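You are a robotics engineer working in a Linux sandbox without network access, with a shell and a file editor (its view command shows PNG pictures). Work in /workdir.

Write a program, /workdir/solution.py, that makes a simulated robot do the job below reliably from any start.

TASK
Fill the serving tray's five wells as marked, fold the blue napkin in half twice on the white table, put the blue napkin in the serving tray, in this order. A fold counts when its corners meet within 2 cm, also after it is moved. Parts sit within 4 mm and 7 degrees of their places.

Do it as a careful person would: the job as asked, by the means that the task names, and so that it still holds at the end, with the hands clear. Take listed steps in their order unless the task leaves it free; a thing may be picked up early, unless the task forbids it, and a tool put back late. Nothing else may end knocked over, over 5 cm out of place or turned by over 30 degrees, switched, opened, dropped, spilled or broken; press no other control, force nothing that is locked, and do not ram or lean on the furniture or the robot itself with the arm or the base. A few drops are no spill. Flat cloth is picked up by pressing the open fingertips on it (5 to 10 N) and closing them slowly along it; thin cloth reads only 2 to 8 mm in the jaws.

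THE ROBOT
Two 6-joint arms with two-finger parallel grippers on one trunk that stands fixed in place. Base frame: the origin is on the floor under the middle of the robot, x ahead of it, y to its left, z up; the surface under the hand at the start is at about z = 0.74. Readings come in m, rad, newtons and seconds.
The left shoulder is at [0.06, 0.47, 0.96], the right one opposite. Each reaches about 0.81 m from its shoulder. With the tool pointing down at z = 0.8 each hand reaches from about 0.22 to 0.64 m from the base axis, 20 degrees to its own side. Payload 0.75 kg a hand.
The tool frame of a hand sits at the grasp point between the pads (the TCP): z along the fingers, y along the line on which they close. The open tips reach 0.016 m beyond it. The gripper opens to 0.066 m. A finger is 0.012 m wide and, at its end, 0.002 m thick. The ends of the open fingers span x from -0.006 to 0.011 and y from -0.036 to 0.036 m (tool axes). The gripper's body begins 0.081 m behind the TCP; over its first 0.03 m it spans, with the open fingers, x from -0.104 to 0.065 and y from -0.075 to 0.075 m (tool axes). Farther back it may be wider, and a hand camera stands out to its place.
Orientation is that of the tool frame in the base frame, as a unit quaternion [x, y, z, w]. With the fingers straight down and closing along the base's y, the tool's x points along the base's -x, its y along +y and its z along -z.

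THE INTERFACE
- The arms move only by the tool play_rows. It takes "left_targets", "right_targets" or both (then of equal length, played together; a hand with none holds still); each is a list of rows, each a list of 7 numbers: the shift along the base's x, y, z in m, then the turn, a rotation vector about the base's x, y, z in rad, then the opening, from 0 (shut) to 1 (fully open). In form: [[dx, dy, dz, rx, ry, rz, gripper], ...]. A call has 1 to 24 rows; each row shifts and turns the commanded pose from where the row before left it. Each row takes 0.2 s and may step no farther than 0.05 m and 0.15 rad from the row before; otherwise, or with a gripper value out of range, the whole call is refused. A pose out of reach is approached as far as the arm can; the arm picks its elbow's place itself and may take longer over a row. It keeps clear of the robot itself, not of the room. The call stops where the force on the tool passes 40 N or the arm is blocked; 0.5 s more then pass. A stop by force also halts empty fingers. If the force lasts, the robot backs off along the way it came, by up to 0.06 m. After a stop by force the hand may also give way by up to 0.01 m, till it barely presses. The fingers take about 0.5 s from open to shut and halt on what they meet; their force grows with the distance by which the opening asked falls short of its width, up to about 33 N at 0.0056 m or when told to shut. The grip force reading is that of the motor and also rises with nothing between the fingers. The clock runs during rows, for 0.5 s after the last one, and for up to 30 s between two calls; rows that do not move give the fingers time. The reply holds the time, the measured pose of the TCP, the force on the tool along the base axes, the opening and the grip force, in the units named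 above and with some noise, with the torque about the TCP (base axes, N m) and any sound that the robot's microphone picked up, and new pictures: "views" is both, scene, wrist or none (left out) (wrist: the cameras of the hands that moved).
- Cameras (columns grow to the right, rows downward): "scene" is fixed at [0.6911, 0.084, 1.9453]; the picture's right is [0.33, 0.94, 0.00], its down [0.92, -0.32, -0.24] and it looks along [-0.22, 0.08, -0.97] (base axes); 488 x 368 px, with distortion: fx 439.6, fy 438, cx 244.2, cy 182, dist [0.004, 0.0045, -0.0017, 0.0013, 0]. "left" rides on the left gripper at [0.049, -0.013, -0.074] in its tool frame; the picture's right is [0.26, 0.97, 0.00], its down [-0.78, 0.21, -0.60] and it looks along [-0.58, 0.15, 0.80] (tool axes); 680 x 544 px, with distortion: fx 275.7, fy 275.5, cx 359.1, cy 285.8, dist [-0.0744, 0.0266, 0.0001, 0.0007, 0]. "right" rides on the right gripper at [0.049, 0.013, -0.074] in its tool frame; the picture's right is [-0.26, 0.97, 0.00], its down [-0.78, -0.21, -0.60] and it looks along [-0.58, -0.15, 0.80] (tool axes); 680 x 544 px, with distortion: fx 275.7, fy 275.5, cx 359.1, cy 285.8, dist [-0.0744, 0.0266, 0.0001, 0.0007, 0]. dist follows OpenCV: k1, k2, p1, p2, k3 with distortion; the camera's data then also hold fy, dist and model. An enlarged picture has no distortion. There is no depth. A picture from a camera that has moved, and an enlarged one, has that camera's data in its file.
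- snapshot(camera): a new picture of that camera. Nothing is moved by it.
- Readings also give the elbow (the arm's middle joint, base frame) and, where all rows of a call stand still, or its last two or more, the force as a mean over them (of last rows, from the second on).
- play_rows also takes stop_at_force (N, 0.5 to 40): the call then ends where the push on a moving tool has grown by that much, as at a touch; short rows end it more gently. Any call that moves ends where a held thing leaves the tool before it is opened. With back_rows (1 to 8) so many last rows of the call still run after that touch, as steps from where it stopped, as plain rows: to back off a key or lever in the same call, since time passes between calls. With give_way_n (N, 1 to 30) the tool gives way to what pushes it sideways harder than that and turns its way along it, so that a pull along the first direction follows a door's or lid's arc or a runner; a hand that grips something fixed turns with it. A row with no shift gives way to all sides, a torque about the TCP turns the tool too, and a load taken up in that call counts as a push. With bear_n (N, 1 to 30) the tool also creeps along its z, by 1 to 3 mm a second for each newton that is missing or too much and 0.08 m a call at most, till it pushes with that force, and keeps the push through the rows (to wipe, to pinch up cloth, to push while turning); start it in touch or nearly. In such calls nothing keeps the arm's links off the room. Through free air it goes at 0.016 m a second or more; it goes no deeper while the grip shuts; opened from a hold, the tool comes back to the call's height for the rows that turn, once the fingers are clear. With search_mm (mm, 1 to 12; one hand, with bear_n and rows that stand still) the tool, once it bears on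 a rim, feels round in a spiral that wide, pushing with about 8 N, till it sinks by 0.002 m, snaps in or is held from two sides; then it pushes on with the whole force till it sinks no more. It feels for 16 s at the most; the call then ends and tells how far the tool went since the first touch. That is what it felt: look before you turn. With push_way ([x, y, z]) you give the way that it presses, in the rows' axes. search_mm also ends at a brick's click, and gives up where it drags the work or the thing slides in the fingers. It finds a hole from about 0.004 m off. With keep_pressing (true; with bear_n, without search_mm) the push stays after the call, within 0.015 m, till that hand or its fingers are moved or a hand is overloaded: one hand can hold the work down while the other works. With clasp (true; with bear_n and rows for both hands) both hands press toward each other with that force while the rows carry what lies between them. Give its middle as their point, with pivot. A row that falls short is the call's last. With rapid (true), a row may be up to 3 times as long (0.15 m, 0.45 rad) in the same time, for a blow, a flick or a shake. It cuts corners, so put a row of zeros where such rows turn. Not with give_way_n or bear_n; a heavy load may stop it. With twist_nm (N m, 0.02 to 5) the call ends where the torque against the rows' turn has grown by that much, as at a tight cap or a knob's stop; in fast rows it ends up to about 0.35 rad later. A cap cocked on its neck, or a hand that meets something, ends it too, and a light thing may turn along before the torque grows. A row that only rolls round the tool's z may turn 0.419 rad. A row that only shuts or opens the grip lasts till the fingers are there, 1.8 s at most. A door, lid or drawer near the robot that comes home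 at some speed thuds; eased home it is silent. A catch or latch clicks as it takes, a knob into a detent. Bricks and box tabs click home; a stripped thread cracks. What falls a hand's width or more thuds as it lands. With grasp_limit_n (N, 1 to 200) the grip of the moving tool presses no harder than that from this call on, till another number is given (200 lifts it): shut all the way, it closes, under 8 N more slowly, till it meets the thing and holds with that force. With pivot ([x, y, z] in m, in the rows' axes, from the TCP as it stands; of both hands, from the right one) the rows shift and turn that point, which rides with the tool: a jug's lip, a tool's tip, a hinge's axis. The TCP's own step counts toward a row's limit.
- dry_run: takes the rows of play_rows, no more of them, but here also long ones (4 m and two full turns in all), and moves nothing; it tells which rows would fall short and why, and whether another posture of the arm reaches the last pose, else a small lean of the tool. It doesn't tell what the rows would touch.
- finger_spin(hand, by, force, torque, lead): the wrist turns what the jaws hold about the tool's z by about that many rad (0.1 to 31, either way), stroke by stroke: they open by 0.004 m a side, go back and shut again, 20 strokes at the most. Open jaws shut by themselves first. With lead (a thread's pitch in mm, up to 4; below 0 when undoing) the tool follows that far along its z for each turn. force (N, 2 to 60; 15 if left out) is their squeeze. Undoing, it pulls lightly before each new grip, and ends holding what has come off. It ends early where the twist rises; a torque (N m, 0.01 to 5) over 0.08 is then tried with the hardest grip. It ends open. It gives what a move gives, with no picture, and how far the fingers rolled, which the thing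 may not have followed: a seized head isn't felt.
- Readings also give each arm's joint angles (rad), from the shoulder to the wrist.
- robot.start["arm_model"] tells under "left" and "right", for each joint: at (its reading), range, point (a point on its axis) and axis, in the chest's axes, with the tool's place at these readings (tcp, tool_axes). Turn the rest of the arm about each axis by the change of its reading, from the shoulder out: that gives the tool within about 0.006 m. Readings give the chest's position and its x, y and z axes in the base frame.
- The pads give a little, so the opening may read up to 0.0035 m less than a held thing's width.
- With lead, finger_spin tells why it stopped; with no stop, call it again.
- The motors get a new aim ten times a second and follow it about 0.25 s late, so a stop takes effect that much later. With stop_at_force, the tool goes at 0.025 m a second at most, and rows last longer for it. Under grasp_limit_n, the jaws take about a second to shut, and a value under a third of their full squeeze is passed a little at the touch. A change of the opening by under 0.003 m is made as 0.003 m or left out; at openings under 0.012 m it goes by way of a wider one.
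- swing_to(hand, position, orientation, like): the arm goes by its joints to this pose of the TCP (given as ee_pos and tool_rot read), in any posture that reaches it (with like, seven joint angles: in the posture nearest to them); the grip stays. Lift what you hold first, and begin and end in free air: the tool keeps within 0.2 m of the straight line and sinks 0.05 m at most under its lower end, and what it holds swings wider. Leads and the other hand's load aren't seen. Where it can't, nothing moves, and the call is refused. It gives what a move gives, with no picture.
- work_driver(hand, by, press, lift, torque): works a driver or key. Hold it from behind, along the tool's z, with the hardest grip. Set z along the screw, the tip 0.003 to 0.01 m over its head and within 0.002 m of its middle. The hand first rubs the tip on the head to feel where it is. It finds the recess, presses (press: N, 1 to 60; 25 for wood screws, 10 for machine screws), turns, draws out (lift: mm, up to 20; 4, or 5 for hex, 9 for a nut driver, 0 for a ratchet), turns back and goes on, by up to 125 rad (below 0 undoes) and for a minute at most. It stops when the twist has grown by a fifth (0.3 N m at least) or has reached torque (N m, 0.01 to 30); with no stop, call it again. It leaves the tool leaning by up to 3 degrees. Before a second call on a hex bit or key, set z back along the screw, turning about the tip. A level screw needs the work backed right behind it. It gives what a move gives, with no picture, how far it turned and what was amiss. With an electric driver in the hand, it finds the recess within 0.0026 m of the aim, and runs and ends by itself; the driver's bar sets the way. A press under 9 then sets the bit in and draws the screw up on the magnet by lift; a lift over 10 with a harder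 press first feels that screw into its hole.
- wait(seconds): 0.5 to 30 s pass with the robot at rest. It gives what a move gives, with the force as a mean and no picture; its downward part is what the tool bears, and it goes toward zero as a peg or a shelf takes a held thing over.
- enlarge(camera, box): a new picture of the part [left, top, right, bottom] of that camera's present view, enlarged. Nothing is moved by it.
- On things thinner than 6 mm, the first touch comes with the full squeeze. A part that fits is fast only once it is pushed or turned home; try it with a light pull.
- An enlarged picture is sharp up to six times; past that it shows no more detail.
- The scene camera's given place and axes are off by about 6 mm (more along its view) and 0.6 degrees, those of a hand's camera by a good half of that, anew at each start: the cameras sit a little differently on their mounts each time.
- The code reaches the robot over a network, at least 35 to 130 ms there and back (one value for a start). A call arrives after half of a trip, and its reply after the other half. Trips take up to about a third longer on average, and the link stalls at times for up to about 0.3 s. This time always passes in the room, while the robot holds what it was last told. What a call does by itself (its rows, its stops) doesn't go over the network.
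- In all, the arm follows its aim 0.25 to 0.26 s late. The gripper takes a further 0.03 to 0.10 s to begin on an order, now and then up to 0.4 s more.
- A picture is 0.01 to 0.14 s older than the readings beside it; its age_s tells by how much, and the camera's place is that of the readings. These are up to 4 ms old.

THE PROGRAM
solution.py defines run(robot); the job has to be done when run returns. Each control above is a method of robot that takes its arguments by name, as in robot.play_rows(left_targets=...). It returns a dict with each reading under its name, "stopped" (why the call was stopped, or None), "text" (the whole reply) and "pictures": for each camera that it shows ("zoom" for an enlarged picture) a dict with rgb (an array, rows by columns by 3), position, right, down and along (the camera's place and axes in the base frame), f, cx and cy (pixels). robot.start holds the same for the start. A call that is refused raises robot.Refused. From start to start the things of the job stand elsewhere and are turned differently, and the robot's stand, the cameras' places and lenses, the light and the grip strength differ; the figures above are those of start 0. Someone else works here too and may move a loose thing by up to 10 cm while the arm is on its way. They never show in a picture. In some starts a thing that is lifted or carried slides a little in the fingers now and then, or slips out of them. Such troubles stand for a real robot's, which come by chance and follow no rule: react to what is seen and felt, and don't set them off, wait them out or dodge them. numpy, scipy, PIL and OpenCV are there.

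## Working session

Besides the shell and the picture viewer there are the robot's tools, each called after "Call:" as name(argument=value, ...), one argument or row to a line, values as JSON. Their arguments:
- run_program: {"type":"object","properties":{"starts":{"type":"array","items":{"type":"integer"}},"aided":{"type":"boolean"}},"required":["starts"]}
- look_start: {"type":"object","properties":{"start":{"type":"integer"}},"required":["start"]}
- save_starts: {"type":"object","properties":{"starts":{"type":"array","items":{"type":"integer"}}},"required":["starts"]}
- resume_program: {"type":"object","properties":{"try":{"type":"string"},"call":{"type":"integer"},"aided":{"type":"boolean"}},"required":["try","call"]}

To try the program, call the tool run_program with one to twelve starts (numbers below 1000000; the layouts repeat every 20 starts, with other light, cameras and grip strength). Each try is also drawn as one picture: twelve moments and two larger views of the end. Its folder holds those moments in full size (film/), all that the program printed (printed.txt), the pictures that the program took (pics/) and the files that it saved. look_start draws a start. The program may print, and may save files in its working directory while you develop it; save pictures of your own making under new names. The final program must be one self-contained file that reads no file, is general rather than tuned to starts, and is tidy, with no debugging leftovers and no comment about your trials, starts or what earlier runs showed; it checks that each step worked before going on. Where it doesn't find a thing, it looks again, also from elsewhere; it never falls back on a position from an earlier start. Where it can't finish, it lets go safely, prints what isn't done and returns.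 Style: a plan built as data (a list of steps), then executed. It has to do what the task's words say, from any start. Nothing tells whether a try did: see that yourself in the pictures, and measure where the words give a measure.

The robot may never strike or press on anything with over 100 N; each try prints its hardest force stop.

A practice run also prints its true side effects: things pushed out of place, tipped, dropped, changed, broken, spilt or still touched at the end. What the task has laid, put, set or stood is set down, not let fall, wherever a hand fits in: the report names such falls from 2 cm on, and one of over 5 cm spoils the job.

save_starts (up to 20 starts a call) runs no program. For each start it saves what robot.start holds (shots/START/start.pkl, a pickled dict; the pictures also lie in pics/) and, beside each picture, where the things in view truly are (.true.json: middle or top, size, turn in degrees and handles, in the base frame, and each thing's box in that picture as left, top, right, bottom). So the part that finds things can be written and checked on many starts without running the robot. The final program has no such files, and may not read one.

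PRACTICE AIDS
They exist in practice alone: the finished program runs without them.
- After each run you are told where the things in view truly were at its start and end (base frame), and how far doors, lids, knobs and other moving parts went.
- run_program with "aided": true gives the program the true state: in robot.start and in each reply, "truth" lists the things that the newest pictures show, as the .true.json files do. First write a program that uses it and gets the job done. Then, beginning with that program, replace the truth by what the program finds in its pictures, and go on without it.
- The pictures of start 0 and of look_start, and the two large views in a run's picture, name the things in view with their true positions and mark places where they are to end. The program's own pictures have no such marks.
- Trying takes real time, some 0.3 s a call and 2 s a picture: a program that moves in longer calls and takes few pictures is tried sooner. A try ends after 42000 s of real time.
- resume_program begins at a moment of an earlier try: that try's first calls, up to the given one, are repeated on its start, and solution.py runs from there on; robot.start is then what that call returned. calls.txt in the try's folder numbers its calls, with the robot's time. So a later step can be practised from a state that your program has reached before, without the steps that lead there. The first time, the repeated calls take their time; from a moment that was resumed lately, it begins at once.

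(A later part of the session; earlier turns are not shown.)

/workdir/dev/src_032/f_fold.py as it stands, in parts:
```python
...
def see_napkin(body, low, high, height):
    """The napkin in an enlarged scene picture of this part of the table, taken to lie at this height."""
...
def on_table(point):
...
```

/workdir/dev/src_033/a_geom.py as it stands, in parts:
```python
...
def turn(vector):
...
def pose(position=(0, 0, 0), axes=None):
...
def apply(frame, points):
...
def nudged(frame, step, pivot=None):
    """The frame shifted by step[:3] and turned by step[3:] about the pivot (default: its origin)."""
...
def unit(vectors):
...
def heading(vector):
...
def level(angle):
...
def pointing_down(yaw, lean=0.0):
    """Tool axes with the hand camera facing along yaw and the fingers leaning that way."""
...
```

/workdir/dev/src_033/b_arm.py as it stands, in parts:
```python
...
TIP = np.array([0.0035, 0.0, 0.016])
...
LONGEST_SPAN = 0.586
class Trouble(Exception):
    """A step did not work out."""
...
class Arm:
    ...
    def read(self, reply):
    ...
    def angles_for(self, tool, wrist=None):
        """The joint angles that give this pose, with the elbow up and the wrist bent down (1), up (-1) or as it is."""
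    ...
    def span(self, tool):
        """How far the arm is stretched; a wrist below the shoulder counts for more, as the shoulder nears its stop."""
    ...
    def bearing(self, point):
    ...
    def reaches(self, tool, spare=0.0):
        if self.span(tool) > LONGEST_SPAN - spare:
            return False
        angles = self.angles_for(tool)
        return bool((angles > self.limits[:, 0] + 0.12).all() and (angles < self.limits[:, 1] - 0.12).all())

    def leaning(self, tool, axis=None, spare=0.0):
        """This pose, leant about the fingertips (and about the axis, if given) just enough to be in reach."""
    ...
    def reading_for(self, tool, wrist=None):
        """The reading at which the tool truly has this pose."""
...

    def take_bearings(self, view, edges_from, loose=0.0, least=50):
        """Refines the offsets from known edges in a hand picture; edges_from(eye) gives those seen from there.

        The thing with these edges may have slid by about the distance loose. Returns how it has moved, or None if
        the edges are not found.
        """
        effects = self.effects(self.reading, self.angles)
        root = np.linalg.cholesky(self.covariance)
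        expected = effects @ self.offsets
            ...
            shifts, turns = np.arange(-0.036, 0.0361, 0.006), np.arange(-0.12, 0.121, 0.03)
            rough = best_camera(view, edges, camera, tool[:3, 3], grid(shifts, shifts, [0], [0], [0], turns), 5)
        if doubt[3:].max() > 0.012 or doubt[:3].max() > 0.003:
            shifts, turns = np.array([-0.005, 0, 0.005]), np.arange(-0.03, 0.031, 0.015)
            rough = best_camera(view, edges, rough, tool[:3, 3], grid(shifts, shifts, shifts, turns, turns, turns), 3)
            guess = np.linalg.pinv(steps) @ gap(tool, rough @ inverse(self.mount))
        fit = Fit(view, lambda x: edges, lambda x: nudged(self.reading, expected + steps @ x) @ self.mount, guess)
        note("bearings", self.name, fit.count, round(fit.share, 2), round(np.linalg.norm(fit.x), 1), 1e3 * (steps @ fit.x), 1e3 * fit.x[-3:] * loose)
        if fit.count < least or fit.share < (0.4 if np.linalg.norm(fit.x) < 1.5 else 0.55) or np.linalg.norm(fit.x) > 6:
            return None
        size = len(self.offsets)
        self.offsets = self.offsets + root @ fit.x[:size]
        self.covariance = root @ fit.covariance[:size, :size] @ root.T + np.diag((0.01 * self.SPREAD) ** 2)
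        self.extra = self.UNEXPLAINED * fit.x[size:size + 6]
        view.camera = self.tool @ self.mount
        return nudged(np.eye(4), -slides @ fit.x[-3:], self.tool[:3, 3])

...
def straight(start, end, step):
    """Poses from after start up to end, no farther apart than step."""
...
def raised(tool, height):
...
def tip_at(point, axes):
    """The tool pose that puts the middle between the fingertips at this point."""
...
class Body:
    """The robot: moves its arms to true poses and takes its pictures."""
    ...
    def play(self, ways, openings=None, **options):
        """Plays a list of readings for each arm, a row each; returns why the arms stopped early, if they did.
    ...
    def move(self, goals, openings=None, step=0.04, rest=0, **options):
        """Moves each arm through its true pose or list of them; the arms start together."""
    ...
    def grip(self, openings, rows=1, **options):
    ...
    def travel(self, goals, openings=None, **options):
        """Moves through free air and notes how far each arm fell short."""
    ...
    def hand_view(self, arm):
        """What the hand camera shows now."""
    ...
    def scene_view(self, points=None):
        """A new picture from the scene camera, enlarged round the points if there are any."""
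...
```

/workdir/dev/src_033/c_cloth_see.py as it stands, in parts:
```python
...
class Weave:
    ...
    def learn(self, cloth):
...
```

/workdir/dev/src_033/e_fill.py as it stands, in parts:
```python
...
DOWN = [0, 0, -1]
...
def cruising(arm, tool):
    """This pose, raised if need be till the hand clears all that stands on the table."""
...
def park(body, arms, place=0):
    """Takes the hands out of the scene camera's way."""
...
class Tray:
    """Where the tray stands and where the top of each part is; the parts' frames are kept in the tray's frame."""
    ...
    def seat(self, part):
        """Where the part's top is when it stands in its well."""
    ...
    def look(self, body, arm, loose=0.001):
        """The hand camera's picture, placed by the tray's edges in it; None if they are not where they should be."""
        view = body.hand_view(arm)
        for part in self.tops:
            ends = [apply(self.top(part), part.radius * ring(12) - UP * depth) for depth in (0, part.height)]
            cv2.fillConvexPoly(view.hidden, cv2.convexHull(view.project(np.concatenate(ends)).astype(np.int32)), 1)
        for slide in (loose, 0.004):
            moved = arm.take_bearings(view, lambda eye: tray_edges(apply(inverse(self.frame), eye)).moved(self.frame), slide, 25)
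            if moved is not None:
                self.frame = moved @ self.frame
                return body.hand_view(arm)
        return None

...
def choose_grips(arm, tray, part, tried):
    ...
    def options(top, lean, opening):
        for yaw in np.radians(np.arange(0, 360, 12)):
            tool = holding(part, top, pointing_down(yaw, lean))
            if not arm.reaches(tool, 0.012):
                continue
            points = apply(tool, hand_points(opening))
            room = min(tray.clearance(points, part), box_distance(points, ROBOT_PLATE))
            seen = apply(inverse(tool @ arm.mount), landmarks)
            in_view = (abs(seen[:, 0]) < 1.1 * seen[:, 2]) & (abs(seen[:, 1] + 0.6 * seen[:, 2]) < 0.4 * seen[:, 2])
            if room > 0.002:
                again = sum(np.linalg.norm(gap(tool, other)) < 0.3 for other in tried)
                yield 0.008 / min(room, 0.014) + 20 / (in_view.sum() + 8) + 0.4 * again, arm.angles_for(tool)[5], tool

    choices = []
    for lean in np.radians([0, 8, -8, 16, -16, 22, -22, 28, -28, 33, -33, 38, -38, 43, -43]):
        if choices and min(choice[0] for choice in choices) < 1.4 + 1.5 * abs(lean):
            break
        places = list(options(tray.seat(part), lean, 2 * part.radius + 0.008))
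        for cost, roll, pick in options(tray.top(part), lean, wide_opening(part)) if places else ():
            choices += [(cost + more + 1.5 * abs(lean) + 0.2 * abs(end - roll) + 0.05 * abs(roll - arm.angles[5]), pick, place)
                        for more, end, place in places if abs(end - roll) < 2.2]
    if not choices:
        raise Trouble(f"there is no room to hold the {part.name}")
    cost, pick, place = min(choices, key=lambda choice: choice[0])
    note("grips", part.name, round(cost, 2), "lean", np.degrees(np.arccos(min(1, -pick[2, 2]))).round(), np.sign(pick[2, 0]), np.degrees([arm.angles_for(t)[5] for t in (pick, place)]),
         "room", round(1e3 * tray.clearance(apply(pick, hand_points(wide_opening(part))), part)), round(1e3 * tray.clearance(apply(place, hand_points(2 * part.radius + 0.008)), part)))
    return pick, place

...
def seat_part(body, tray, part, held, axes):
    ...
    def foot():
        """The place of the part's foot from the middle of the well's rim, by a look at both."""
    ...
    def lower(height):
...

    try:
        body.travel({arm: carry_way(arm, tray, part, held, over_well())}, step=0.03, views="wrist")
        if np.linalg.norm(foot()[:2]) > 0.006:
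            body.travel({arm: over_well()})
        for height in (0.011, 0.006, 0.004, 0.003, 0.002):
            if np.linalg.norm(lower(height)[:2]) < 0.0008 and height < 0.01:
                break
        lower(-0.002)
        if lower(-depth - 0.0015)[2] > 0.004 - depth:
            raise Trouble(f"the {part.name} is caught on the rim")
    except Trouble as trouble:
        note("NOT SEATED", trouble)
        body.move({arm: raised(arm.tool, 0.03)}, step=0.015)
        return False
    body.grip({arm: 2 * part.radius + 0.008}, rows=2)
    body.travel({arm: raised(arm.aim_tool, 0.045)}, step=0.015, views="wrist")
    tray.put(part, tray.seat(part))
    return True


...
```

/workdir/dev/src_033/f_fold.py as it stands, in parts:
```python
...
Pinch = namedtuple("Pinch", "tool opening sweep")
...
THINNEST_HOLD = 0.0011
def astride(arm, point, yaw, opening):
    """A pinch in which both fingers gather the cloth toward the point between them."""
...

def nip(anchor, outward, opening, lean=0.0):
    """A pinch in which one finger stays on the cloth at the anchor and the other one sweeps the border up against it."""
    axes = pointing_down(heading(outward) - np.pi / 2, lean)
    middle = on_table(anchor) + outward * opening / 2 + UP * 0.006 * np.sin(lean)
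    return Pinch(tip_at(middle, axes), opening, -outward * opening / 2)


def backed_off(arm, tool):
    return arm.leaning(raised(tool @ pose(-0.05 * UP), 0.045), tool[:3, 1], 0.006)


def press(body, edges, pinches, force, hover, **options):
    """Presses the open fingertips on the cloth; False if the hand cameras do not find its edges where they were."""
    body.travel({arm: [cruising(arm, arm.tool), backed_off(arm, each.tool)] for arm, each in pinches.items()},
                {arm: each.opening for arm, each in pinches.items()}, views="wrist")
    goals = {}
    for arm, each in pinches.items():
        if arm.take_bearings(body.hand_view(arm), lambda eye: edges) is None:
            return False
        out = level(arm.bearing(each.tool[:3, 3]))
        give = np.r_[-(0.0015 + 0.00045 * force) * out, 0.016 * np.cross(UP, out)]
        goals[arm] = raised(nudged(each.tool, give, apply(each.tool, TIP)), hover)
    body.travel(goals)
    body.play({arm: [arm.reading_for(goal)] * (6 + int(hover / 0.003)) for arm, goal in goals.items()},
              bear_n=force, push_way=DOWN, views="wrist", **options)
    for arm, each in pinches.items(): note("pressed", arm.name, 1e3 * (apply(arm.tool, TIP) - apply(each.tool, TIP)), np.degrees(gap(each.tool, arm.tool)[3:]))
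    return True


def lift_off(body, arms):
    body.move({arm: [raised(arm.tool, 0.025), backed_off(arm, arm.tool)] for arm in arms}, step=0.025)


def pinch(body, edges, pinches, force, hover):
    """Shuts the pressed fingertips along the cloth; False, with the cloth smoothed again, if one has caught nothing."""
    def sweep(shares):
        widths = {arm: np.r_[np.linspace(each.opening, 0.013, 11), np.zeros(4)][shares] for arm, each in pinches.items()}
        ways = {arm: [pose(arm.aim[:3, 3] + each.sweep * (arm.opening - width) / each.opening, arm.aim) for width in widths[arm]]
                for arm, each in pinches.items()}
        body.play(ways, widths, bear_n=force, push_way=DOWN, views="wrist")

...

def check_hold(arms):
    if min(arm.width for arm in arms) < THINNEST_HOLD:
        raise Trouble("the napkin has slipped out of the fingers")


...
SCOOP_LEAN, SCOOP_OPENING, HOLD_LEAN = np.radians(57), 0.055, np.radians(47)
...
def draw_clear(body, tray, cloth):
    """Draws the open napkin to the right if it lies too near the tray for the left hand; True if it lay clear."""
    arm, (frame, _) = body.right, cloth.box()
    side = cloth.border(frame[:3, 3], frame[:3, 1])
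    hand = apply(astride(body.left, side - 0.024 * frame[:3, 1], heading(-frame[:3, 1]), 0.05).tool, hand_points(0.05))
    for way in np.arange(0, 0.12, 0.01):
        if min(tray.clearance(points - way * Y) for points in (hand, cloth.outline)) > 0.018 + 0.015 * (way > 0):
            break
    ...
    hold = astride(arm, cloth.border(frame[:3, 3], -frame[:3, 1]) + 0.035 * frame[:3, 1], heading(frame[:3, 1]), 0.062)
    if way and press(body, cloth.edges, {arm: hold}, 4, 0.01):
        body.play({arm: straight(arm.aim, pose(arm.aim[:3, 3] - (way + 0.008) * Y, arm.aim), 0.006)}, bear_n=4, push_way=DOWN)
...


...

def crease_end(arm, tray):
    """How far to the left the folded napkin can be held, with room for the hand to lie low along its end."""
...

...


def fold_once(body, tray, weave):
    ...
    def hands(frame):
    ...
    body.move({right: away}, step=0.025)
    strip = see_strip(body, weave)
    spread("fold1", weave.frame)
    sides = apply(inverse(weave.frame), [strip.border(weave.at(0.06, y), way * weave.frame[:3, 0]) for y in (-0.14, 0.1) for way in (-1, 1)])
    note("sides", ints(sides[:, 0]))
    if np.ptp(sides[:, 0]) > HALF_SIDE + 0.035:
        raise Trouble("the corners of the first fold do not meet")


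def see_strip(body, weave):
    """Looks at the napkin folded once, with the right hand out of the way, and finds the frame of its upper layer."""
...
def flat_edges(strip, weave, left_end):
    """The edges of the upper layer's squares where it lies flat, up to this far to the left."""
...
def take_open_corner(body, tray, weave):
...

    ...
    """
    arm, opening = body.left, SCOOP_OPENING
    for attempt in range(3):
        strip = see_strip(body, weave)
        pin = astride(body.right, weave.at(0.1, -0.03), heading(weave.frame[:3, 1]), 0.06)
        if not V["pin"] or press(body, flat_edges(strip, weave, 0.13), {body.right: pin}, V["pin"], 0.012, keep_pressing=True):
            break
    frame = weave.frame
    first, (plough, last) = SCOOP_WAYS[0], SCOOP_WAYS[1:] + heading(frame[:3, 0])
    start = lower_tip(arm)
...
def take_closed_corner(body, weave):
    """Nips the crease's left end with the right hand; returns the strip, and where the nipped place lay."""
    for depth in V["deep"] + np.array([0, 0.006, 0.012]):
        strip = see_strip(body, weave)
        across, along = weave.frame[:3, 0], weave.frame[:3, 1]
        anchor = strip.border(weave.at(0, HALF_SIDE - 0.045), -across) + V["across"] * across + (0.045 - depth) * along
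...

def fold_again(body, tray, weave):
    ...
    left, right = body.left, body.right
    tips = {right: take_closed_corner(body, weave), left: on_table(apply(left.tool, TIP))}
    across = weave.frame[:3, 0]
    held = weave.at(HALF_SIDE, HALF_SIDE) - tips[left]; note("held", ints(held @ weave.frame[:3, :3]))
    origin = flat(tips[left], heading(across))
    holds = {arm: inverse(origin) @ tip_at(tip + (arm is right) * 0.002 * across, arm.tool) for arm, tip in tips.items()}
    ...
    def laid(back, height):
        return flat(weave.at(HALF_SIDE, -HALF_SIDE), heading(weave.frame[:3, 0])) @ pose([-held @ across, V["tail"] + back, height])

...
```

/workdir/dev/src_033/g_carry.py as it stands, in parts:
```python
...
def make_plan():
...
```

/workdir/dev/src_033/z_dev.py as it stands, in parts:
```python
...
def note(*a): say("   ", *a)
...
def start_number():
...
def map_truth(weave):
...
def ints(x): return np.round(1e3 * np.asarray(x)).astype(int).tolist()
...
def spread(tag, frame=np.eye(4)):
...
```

```bash
cd /workdir && for s in 17 9 19; do grep -B3 'SPREAD fold1' runs/033_start$s/log.txt | head -3 | cut -c1-120; done; python3 dev/sum.py 033 'NOT SEATED.*moved|in hand|foot' 0,1,3,6,10,14 | grep -B3 'moved' | cut -c1-150
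```

```text
[94] t=182.2 (284) | r [ 374.2 -282.   764.2] e[-2.4  1.8 -1.7] F[ 4.  3. -5.] w19.6 
[95] t=184.0 (289) | r [ 361.8 -284.3  858.1] e[-0.2  2.5  2.3] F[-1.  0. -5.] w19.6 
[96] t=187.8 (300) | r [ 241.6 -498.1 1000.3] e[1.7 2.  0.4] F[-1.  1. -4.] w19.6 
[80] t=150.9 (243) | r [ 365.8 -298.1  767.8] e[2.4 2.1 0. ] F[-0.  0. -5.] w19.8 
[81] t=152.7 (250) | r [ 346.7 -300.8  855.1] e[ 1.   0.7 -0.8] F[-1. -0. -4.] w19.8 
[82] t=156.5 (265) | r [ 241.2 -498.7 1000.5] e[1.2 1.3 0.6] F[-0.  2. -4.] w19.8 
[80] t=163.0 (264) | r [ 361.7 -274.5  767.8] e[0.7 2.7 0.3] F[-2. -2. -5.] w20.3 
[81] t=164.8 (269) | r [ 345.7 -277.4  855.8] e[1.  2.4 0.9] F[-0.  0. -4.] w20.3 
[82] t=168.6 (279) | r [ 236.6 -497.1  999.8] e[-0.2  2.8  1.9] F[-0.  1. -5.] w20.3 
   in hand 0.79 0.79 [ 0.   0.   0.   2.2  1.3 -0. ]
   foot dip pot [-0.8 -0.3 -1.7]
   in hand 0.54 0.77 [ 0.4 -0.7  0.2 68.4 41.5 -0.7]
   NOT SEATED the dip pot or the tray has moved
--
   in hand 0.75 0.77 [  0.    0.    0.9  16.  -23.8  -1.9]
   foot dip pot [  1.1   0.8 -13. ]
   in hand 0.63 0.82 [-6.2 -8.5  0.   0.   0.   0. ]
   NOT SEATED the pepper shaker or the tray has moved
--
   foot juice glass [  0.6  -0.9 -13.8]
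== 1
   in hand 0.46 0.75 [ -0.1   0.1  -3.5 -40.4 -55.6   1.1]
   NOT SEATED the butter pot or the tray has moved
--
   foot juice glass [  0.3   0.3 -14. ]
== 3
   in hand 0.4 0.73 [  -1.5    1.7   -3.5 -135.  -121.    -0.3]
   NOT SEATED the butter pot or the tray has moved
--
   in hand 0.88 0.9 [0.  0.1 0.  0.  0.  0. ]
   foot salt shaker [ -1.7   0.5 -13.8]
   in hand 0.37 0.98 [ 1.1 -1.8  0.   0.   0.   0. ]
   NOT SEATED the pepper shaker or the tray has moved
--
   in hand 0.57 0.57 [-0.  -0.  -0.1 -0.7  1.   0. ]
   foot dip pot [-1.1  0.8 -1.9]
   in hand 0.3 0.46 [  1.6   1.2   0.  -94.1 127.9   0.6]
   NOT SEATED the dip pot or the tray has moved
--
   in hand 0.33 0.42 [ -3.8   0.    1.7  -0.2 -27.4  -2.4]
   foot juice glass [-1.8  0.8 -0.5]
   in hand 0.24 0.36 [  0.1  -0.    2.    0.9 180.6  15.3]
   NOT SEATED the juice glass or the tray has moved
```

```bash
cd /workdir && python3 dev/pic2.py 3 700 033:17:zoom:97 033:9:zoom:83 033:19:zoom:83
```

```text
(no output)
```

View /workdir/dev/t.png

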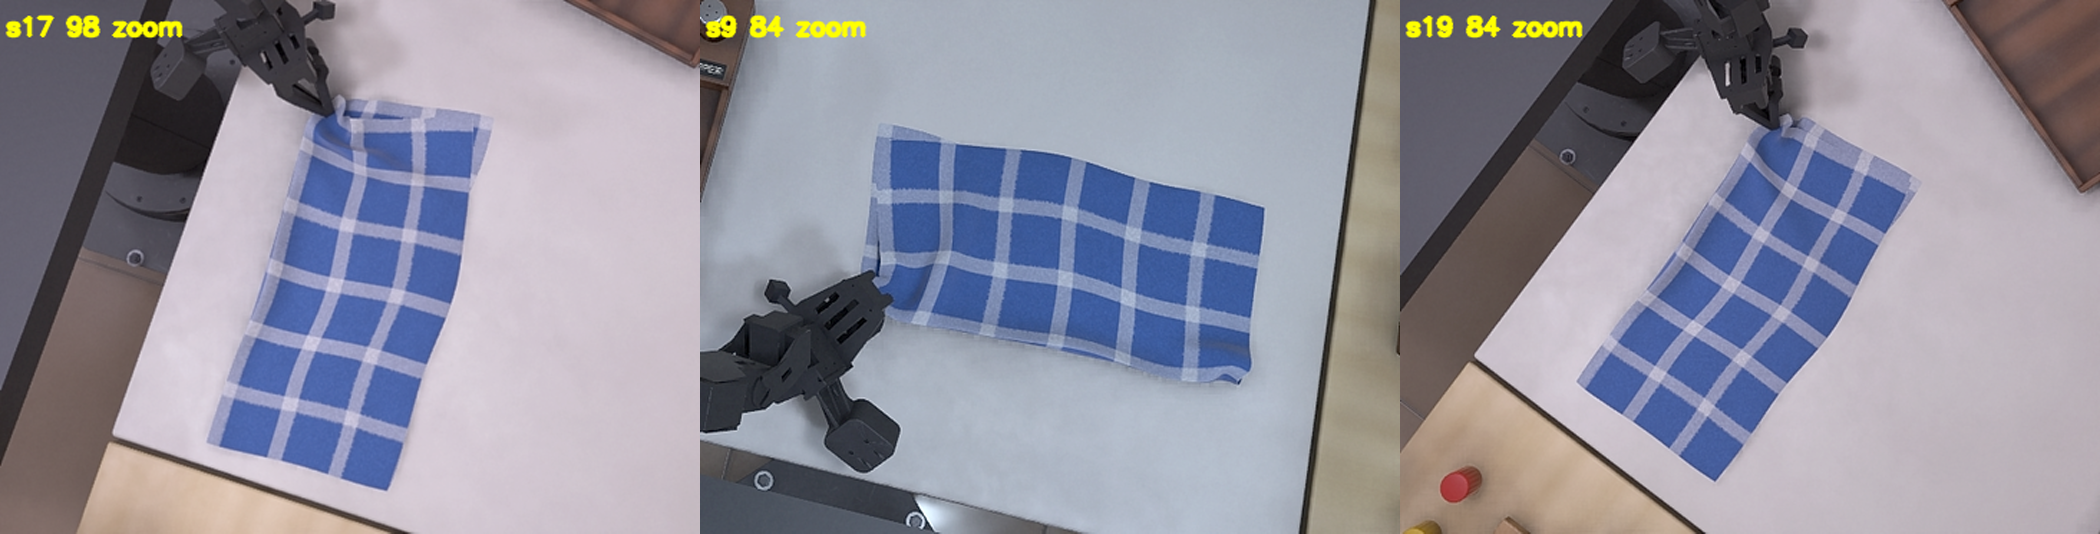

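```bash
cd /workdir && python3 - <<'EOF'
import re
def sub(path, old, new, count=1):
    s=open(path).read(); assert s.count(old)>=1, (path, old); open(path,'w').write(s.replace(old,new,count))

# --- arms
sub('src/b_arm.py','''        if self.span(tool) > LONGEST_SPAN - spare:
            return False
        angles = self.angles_for(tool)
''','''        if self.span(tool) > LONGEST_SPAN - spare:
            return False
        angles = self.angles_for(self.reading_for(tool))
''')
sub('src/b_arm.py','''loose=0.0, least=50):''','''loose=0.0):''')
sub('src/b_arm.py','''if fit.count < least or fit.share < (0.4 if np.linalg.norm(fit.x) < 1.5 else 0.55) or np.linalg.norm(fit.x) > 6:''',
 '''if fit.count < 25 or fit.share < (0.3 if np.linalg.norm(fit.x) < 2 else 0.55) or np.linalg.norm(fit.x) > 6:''')
sub('src/e_fill.py',''', slide, 25)''',''', slide)''')

# --- filling
sub('src/e_fill.py','''                yield 0.008 / min(room, 0.014) + 20 / (in_view.sum() + 8) + 0.4 * again, arm.angles_for(tool)[5], tool
''','''                strain = 12 * max(0.0, arm.span(tool) - 0.54)
                yield 0.008 / min(room, 0.014) + 20 / (in_view.sum() + 8) + 0.4 * again + strain, arm.angles_for(tool)[5], tool
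''')
sub('src/e_fill.py','''            break
        places = list(options(tray.seat(part), lean, 2 * part.radius + 0.008))
''','''            break
        if part.holes and lean < -0.3:
            continue
        places = list(options(tray.seat(part), lean, 2 * part.radius + 0.008))
''')
sub('src/e_fill.py','''        lower(-0.002)
        if lower(-depth - 0.0015)[2] > 0.004 - depth:
            raise Trouble(f"the {part.name} is caught on the rim")
''','''        lower(-0.002)
        if lower(-depth - 0.0015)[2] > 0.004 - depth:
            note("SEARCH", body.grip({arm: 0.0}, rows=3, bear_n=6, search_mm=4, push_way=DOWN, views="wrist"))
            if foot()[2] > 0.004 - depth:
                raise Trouble(f"the {part.name} is caught on the rim")
''')

# --- cloth
s=open('src/f_fold.py').read()
a=s.index('def nip('); b=s.index('def check_hold')
s=s[:a]+'''def nip(anchor, outward, opening, lean=0.0):
    """A pinch in which one finger stays on the cloth at the anchor and the other one sweeps the border up against it.

    The sweeping finger starts on the bare table, so it is set a little lower.
    """
    axes = turn(np.cross(UP, outward) * V["tilt"]) @ pointing_down(heading(outward) - np.pi / 2, lean)
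    middle = on_table(anchor) + outward * opening / 2 + UP * 0.006 * np.sin(lean)
    return Pinch(tip_at(middle, axes), opening, -outward * opening / 2)


def backed_off(arm, tool):
    return arm.leaning(raised(tool @ pose(-0.05 * UP), 0.045), tool[:3, 1], 0.006)


def lift_off(body, arms):
    body.move({arm: [raised(arm.tool, 0.025), backed_off(arm, arm.tool)] for arm in arms}, step=0.025)


def press(body, edges, pinches, force, hover, tries=1, **options):
    """Presses the open fingertips on the cloth; False if the hand cameras do not find its edges where they were.

    With more than one try, a hand that lands off its place or with one finger higher is set down anew.
    """
    body.travel({arm: [cruising(arm, arm.tool), backed_off(arm, each.tool)] for arm, each in pinches.items()},
                {arm: each.opening for arm, each in pinches.items()}, views="wrist")
    goals = {}
    for arm, each in pinches.items():
        if arm.take_bearings(body.hand_view(arm), lambda eye: edges, 0.002 * (hover > 0.02)) is None:
            return False
        out = level(arm.bearing(each.tool[:3, 3]))
        give = np.r_[-(0.0004 + 0.00045 * force) * out, 0.009 * np.cross(UP, out)]
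        goals[arm] = raised(nudged(each.tool, give, apply(each.tool, TIP)), hover)
    for left_over in range(tries)[::-1]:
        body.travel(goals)
        body.play({arm: [arm.reading_for(goal)] * (6 + int(hover / 0.003)) for arm, goal in goals.items()},
                  bear_n=force, push_way=DOWN, views="wrist", **options)
        for arm, goal in list(goals.items()):
            tool = pinches[arm].tool
            error = np.r_[(apply(arm.tool, TIP) - apply(tool, TIP)) * [1, 1, 0], gap(tool, arm.tool)[3:]]
            note("pressed", arm.name, 1e3 * (apply(arm.tool, TIP) - apply(tool, TIP)), np.degrees(error[3:]))
            goals[arm] = nudged(goal, -0.8 * error, apply(goal, TIP))
            if abs(error[:3] @ tool[:3, 1]) < 0.002 and abs(error[3:] @ np.cross(UP, tool[:3, 1])) < 0.0095:
                del goals[arm]
        if not goals or not left_over:
            return True
        lift_off(body, goals)


def drag(body, edges, holds, shift, force):
    """Presses the open fingertips on the cloth and draws it along by the shift, or till it is taut."""
    if press(body, edges, holds, force, 0.012):
        body.play({arm: straight(arm.aim, pose(arm.aim[:3, 3] + shift, arm.aim), 0.006) for arm in holds}, bear_n=force, push_way=DOWN)
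        for arm, each in holds.items(): note("dragged", arm.name, 1e3 * (apply(arm.tool, TIP) - apply(each.tool, TIP)))
        lift_off(body, holds)


def pinch(body, edges, pinches, force, hover, tries=1):
    """Shuts the pressed fingertips along the cloth; False, with the cloth let go again, if one has caught nothing."""
    def sweep(shares, lag):
        widths = {arm: np.r_[np.linspace(each.opening, 0.013, 11), np.zeros(4)][shares] for arm, each in pinches.items()}
        ways = {arm: [pose(arm.aim[:3, 3] + each.sweep * (arm.opening - width) / each.opening + unit(each.sweep) * lag * min(1, row / 4), arm.aim)
                      for row, width in enumerate(widths[arm], 1)] for arm, each in pinches.items()}
        body.play(ways, widths, bear_n=force, push_way=DOWN, views="wrist")

    if not press(body, edges, pinches, force, hover, tries):
        return False
    sweep(np.arange(1, 15), V["lag"])
    for arm, each in pinches.items(): note("closed", arm.name, 1e3 * (apply(arm.tool, TIP) - apply(each.tool, TIP) - each.sweep), "WIDTH", round(1e3 * arm.width, 1))
    nap("closed")
    missed = [arm for arm in pinches if arm.width < THINNEST_HOLD]
    if missed:
        lift_off(body, missed)
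        pinches = {arm: each for arm, each in pinches.items() if arm not in missed}
        if pinches:
            sweep(np.arange(10, -1, -1), 0.0)
            lift_off(body, pinches)
    return not missed


'''+s[b:]
a=s.index('    if way and press(body, cloth.edges'); b=s.index('def crease_end')
s=s[:a]+'''    if way:
        drag(body, cloth.edges, {arm: hold}, -(way + 0.008) * Y, 4)
    return not way


def smooth(body, cloth):
    """Draws one half of the open napkin away from the other, so that a ridge between them flattens out."""
    frame, _ = cloth.box()
    way = 1 if frame[0, 3] < 0.47 else -1
    holds = {arm: astride(arm, apply(frame, [0.1 * way, -0.135 * arm.hand, 0]), heading(frame[:3, 1] * arm.hand), 0.06)
             for arm in body.arms.values()}
    drag(body, cloth.edges, holds, 0.05 * way * frame[:3, 0], 4)


def take_sides(body, tray, weave):
    """Pinches the open napkin at the middles of its left and right side; returns the two pinches."""
    left, right, ridged = body.left, body.right, False
    for attempt in range(8):
        park(body, body.arms.values(), attempt % 2)
        try:
            cloth = see_napkin(body, 0.0015)
            if ridged:
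                ridged = False
                smooth(body, cloth)
                continue
            if attempt < 3 and not draw_clear(body, tray, cloth):
                continue
            weave.learn(cloth); map_truth(weave)
        except Trouble:
            continue
        points = {left: weave.at(0, HALF_SIDE - 0.024), right: weave.at(0, 0.018 - HALF_SIDE)}
        line = points[left] - points[right]
        pinches = {arm: astride(arm, point, heading(line * arm.hand), 0.047) for arm, point in points.items()}
        if pinch(body, cloth.edges, pinches, 4, 0.01, 4):
            return pinches
        ridged = True
    raise Trouble("the open napkin is not found or not caught")


'''+s[b:]
s=s.replace('''    arm, opening = body.left, SCOOP_OPENING
    for attempt in range(3):
''','''    arm, opening = body.left, SCOOP_OPENING
    if V["iron"]:
        strip = see_strip(body, weave)
        iron = astride(body.right, weave.at(V["iron_x"], V["iron_y"]), heading(weave.frame[:3, 1]) - 0.0, 0.04)
        drag(body, flat_edges(strip, weave, 0.1), {body.right: iron}, V["iron"] * weave.frame[:3, 0], V["iron_n"]); hands(body)
        body.scene_view(); spread("ironed", weave.frame)
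    for attempt in range(3):
''')
s=s.replace('''    """Nips the crease's left end with the right hand; returns the strip, and where the nipped place lay."""
    for depth in V["deep"] + np.array([0, 0.006, 0.012]):
        strip = see_strip(body, weave)
''','''    """Nips the crease's left end with the right hand; returns where the nipped place lay."""
    for depth in V["deep"] + np.array([0, 0.005, 0.010, 0.005]):
        strip = see_strip(body, weave)
''')
s=s.replace('''    tips = {right: take_closed_corner(body, weave), left: on_table(apply(left.tool, TIP))}
    across = weave.frame[:3, 0]
    held = weave.at(HALF_SIDE, HALF_SIDE) - tips[left]; note("held", ints(held @ weave.frame[:3, :3]))
''','''    see_strip(body, weave)
    held = (weave.at(HALF_SIDE, HALF_SIDE) - apply(left.tool, TIP)) @ weave.frame[:3, :3]; note("held", ints(held))
    tips = {right: take_closed_corner(body, weave), left: on_table(apply(left.tool, TIP))}
    across = weave.frame[:3, 0]
''')
s=s.replace('''pose([-held @ across, V["tail"] + back, height])''','''pose([-held[0], V["tail"] + back, height])''')
open('src/f_fold.py','w').write(s)
EOF
cat > dev/e18.py <<'EOF'
STARTS = [0, 1, 3, 4, 6, 7, 9, 10, 14, 17, 18, 19]
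def trial(robot):
    s = start_number(); body = Body(Spy(robot)); k = STARTS.index(s % 20); tray = Tray()
    V.update({"pin": 3, "low": 0.005, "from": 0.042, "depth": 0.023, "deep": 0.027, "across": 0.018, "tail": 0.038, "open_r": 0.044,
              "iron": (0.022, 0.034)[k % 2], "iron_x": 0.10, "iron_y": (0.135, 0.135, 0.15, 0.15)[k % 4], "iron_n": (3, 3, 2)[k % 3],
              "tilt": np.radians((1.5, 3.0)[k // 2 % 2]), "lag": (0.009, 0.009, 0.0)[k // 4 % 3]})
    V["more"] = 0.005 + 0.8 * V["lag"]
    say("VARIANT", V)
    for step in make_plan():
        say("STEP", step.what, CALLS[0])
        try: step.action(body, tray, *step.things)
        except Trouble as t:
            if step.action is not fill_well: raise
            say("TROUBLE", t)
    say("DONE")
EOF
python3 dev/t35.py dev/e18.py 1 | cut -c1-200 | head -120
```

```text
===== 1
VARIANT {'pin': 3, 'low': 0.005, 'from': 0.042, 'depth': 0.023, 'deep': 0.027, 'across': 0.018, 'tail': 0.038, 'open_r': 0.044, 'iron': 0.022, 'iron_x': 0.1, 'iron_y': 0.135, 'iron_n': 3, 'tilt': np.f
STEP survey 0
1 3.7 [('l', [237, 560, 987], [-27, -30, 129, 0, 80, -10]), ('r', [237, -500, 987], [-10, -34, 131, 0, 82, 7])] room 244
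STEP fold the napkin in half 1
2 4.8 [('l', [237, 558, 982], [-26, -29, 129, 0, 80, -9]), ('r', [237, -497, 982], [-9, -33, 132, 0, 82, 8])] room 240
    draw clear 0.0
3 8.7 [('l', [512, 85, 846], [36, 50, 49, 13, 73, -67]), ('r', [460, -234, 843], [31, 28, 89, 0, 61, -50])] room 140
4 10.0 [('l', [509, 74, 758], [37, 59, 49, 13, 65, -67]), ('r', [455, -240, 751], [30, 38, 92, 0, 50, -50])] room 101
5 12.3 [('l', [505, 79, 741], [37, 60, 50, 13, 64, -67]), ('r', [454, -239, 741], [31, 39, 92, 0, 49, -50])] room 91
    pressed left [-1.7  1.5  1.2] [0.3 0.4 0. ]
    pressed right [-1.9 -1.1  1.2] [-0.3  0.4 -0. ]
6 15.6 [('l', [505, 79, 741], [37, 60, 50, 13, 64, -67]), ('r', [454, -239, 741], [31, 39, 92, 0, 49, -50])] room 90
    closed left [-1.7  1.5  1. ] WIDTH 2.0
    closed right [-1.9 -1.1  1. ] WIDTH 2.0
    left_y 0.045
7 16.9 [('l', [513, 70, 809], [37, 54, 49, 13, 68, -66]), ('r', [464, -234, 799], [31, 33, 91, 0, 54, -50])] room 128
8 20.6 [('l', [585, 45, 933], [37, 45, 48, 9, 52, -58]), ('r', [584, -276, 932], [22, 37, 56, -3, 78, -68])] room 198
9 23.3 [('l', [580, 43, 942], [37, 34, 80, 46, 11, -121])] room 174
10 25.3 [('l', [580, 43, 929], [42, 35, 87, 46, -12, -121])] room 170
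11 29.2 [('l', [366, 39, 763], [60, 36, 113, 45, -18, -121]), ('r', [367, -271, 756], [39, 21, 128, -27, 21, -26])] room 127
12 30.1 [('r', [369, -267, 766], [39, 19, 128, -26, 21, -27])] room 127
13 32.0 [('r', [352, -270, 851], [35, 9, 118, 0, 51, -55])] room 127
14 35.7 [('r', [240, -500, 991], [-10, -34, 131, 0, 82, 8])] room 127
    sides [1, 182, 0, 181]
STEP take the folded napkin's open corner 14
15 36.8 [('r', [234, -498, 978], [-9, -33, 132, 0, 82, 7])] room 127
16 40.7 [('r', [459, 19, 841], [43, 47, 62, 30, 51, -63])] room 127
WARN call 17 {'hands': np.float64(0.034)}
17 42.0 [('r', [457, 45, 760], [45, 59, 54, 31, 47, -62])] room 127
WARN call 18 {'hands': np.float64(0.044)}
18 44.5 [('r', [455, 39, 741], [45, 61, 54, 31, 46, -64])] room 127
    pressed right [-1.1 -1.4  1.1] [-0.4  0.3  0. ]
WARN call 19 {('right', 'span'): np.float64(0.003)}
19 45.8 [('r', [477, 40, 741], [44, 65, 45, 30, 51, -62])] room 127
    dragged right [20.9 -1.2  1.1]
WARN call 20 {'hands': np.float64(0.044)}
20 47.3 [('r', [483, 15, 854], [41, 50, 54, 29, 56, -62])] room 127
    hands 79 [118, -24, 91] [  45.  -18. -121.] [ 29.  56. -62.]
22 51.2 [('r', [240, -501, 991], [-10, -34, 131, 0, 82, 7])] room 127
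23 54.9 [('r', [460, -119, 845], [41, 41, 66, 0, 72, -50])] room 127
24 56.2 [('r', [459, -127, 754], [41, 49, 69, 0, 62, -49])] room 127
25 58.7 [('r', [456, -125, 741], [41, 50, 69, 0, 61, -49])] room 127
    pressed right [-1.3 -1.2  1.2] [-0.3  0.4 -0. ]
26 60.4 [('l', [381, 24, 773], [61, 39, 113, 30, -33, -106])] room 131
27 65.5 [('l', [510, 50, 778], [41, 45, 98, -19, -22, -77])] room 85
28 68.0 [('l', [496, 50, 769], [30, 51, 84, -94, -44, -33])] room 55
29 69.9 [('l', [492, 66, 748], [31, 50, 84, -109, -39, -21])] room 42
30 71.4 [('r', [465, -121, 860], [41, 40, 65, 0, 73, -49])] room 42
STEP fold the napkin in half again 30
31 75.1 [('r', [237, -499, 986], [-10, -34, 132, 0, 82, 7])] room 42
    held [44, 21, -8]
32 76.2 [('r', [237, -498, 982], [-9, -33, 132, 0, 82, 8])] room 42
33 80.1 [('r', [330, 69, 836], [73, 38, 86, -59, 33, 84])] room 42
34 81.4 [('r', [364, 82, 767], [70, 50, 77, -61, 30, 86])] room 42
35 84.1 [('r', [360, 78, 742], [70, 53, 77, -64, 29, 89])] room 42
    pressed right [-0.8 -1.5 -2.4] [-0.5  0.2 -0. ]
36 87.4 [('r', [378, 50, 741], [67, 50, 84, -71, 25, 94])] room 42
    closed right [ 4.  -9.1 -3.2] WIDTH 2.0
37 88.7 [('r', [378, 70, 816], [68, 43, 81, -59, 28, 82]), ('l', [494, 66, 803], [31, 43, 85, -113, -40, -14])] room 73
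    hands 49 [-116, 4, 13] [-113.  -40.  -14.] [-59.  28.  82.]
38 90.8 [('r', [374, 136, 938], [71, 48, 46, -33, 54, 50]), ('l', [493, 142, 942], [22, 24, 90, -127, -54, -2])] room 162
    hands 61 [-119, -5, -3] [-127.  -54.   -2.] [-33.  54.  50.]
39 93.9 [('r', [380, -15, 813], [63, 33, 101, -73, 23, 95]), ('l', [497, -14, 821], [38, 50, 69, -123, -41, 3])] room 141
    hands 59 [-117, -1, -8] [-123.  -41.    3.] [-73.  23.  95.]
40 96.0 [('r', [379, -50, 756], [61, 37, 109, -104, 22, 126]), ('l', [496, -46, 761], [41, 61, 59, -123, -38, 5])] room 148
    hands 60 [-117, -3, -6] [-123.  -38.    5.] [-104.   22.  126.]
41 97.3 [('r', [393, -65, 766], [58, 35, 111, -111, 21, 131])] room 148
42 98.8 [('r', [396, -62, 853], [58, 23, 111, -78, 20, 96])] room 148
43 102.1 [('r', [240, -501, 989], [-10, -33, 131, 0, 82, 7])] room 148
44 103.4 [('l', [496, -63, 782], [42, 61, 54, -127, -40, 11])] room 172
45 104.9 [('l', [499, -66, 886], [42, 51, 53, -134, -45, 20])] room 217
46 106.6 [('l', [494, 142, 946], [22, 23, 90, -127, -54, -3])] room 164
47 108.6 [('l', [359, 252, 993], [37, 2, 97, 0, 79, -56])] room 229
48 112.3 [('l', [239, 561, 988], [-27, -29, 128, 0, 80, -9]), ('r', [234, -496, 980], [-9, -33, 132, 0, 82, 8])] room 246
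FOLD2 misses closed, open [[0, 1], [1, 1]]
STEP lay the napkin in the tray 48
49 113.4 [('l', [235, 556, 981], [-26, -29, 130, 0, 80, -10]), ('r', [240, -502, 988], [-10, -33, 131, 0, 82, 7])] room 242
50 114.5 [('l', [240, 562, 988], [-27, -29, 128, 0, 80, -9]), ('r', [234, -496, 980], [-9, -33, 132, 0, 82, 8])] room 246
    stack [446, 9] [181, 181] 0.0
51 118.2 [('l', [448, 84, 846], [44, 43, 61, 1, 73, 44])] room 156
52 119.5 [('l', [448, 92, 764], [44, 50, 65, 1, 64, 43])] room 112
53 122.6 [('l', [445, 91, 742], [44, 53, 65, 1, 62, 43])] room 99
    pressed left [-1.6  1.5  1.6] [0.4 0.4 0. ]
54 125.9 [('l', [445, 53, 741], [47, 59, 52, 1, 69, 46])] room 131
    closed left [-1.6 -7.5  1. ] WIDTH 2.0
    room 38 [35, 49, 62, 62, 62, 62, 62, 62, 62, 62, 62, 62, 62, 62, 62, 62, 62, 62, 62, 62, 62, 62, 62, 62, 62, 62, 62, 62, 62, 62, 61, 50, 39, 29, 18]
55 128.6 [('l', [442, 140, 819], [41, 37, 78, 0, 62, 43])] room 120
56 131.3 [('l', [437, 250, 810], [30, 27, 98, 0, 53, 32])] room 45
57 133.8 [('l', [451, 359, 809], [16, 23, 106, 0, 50, 12])] room 63
58 136.3 [('l', [478, 465, 761], [1, 31, 104, 0, 44, -7])] room 15
59 137.6 [('l', [482, 488, 763], [-2, 31, 103, 0, 45, -10])] room 17
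60 139.1 [('l', [487, 489, 855], [-2, 20, 100, 0, 57, -10])] room 94
STEP check the filled tray 60
61 141.6 [('l', [236, 560, 987], [-27, -30, 129, 0, 80, -10]), ('r', [240, -502, 989], [-10, -33, 131, 0, 82, 7])] room 246
62 142.7 [('l', [238, 558, 982], [-26, -29, 129, 0, 80, -9]), ('r', [234, -496, 980], [-9, -33, 132, 0, 82, 8])] room 242
FINAL seated 5 margins [51, 24] [49, 24] sides [182, 182]
DONE
```

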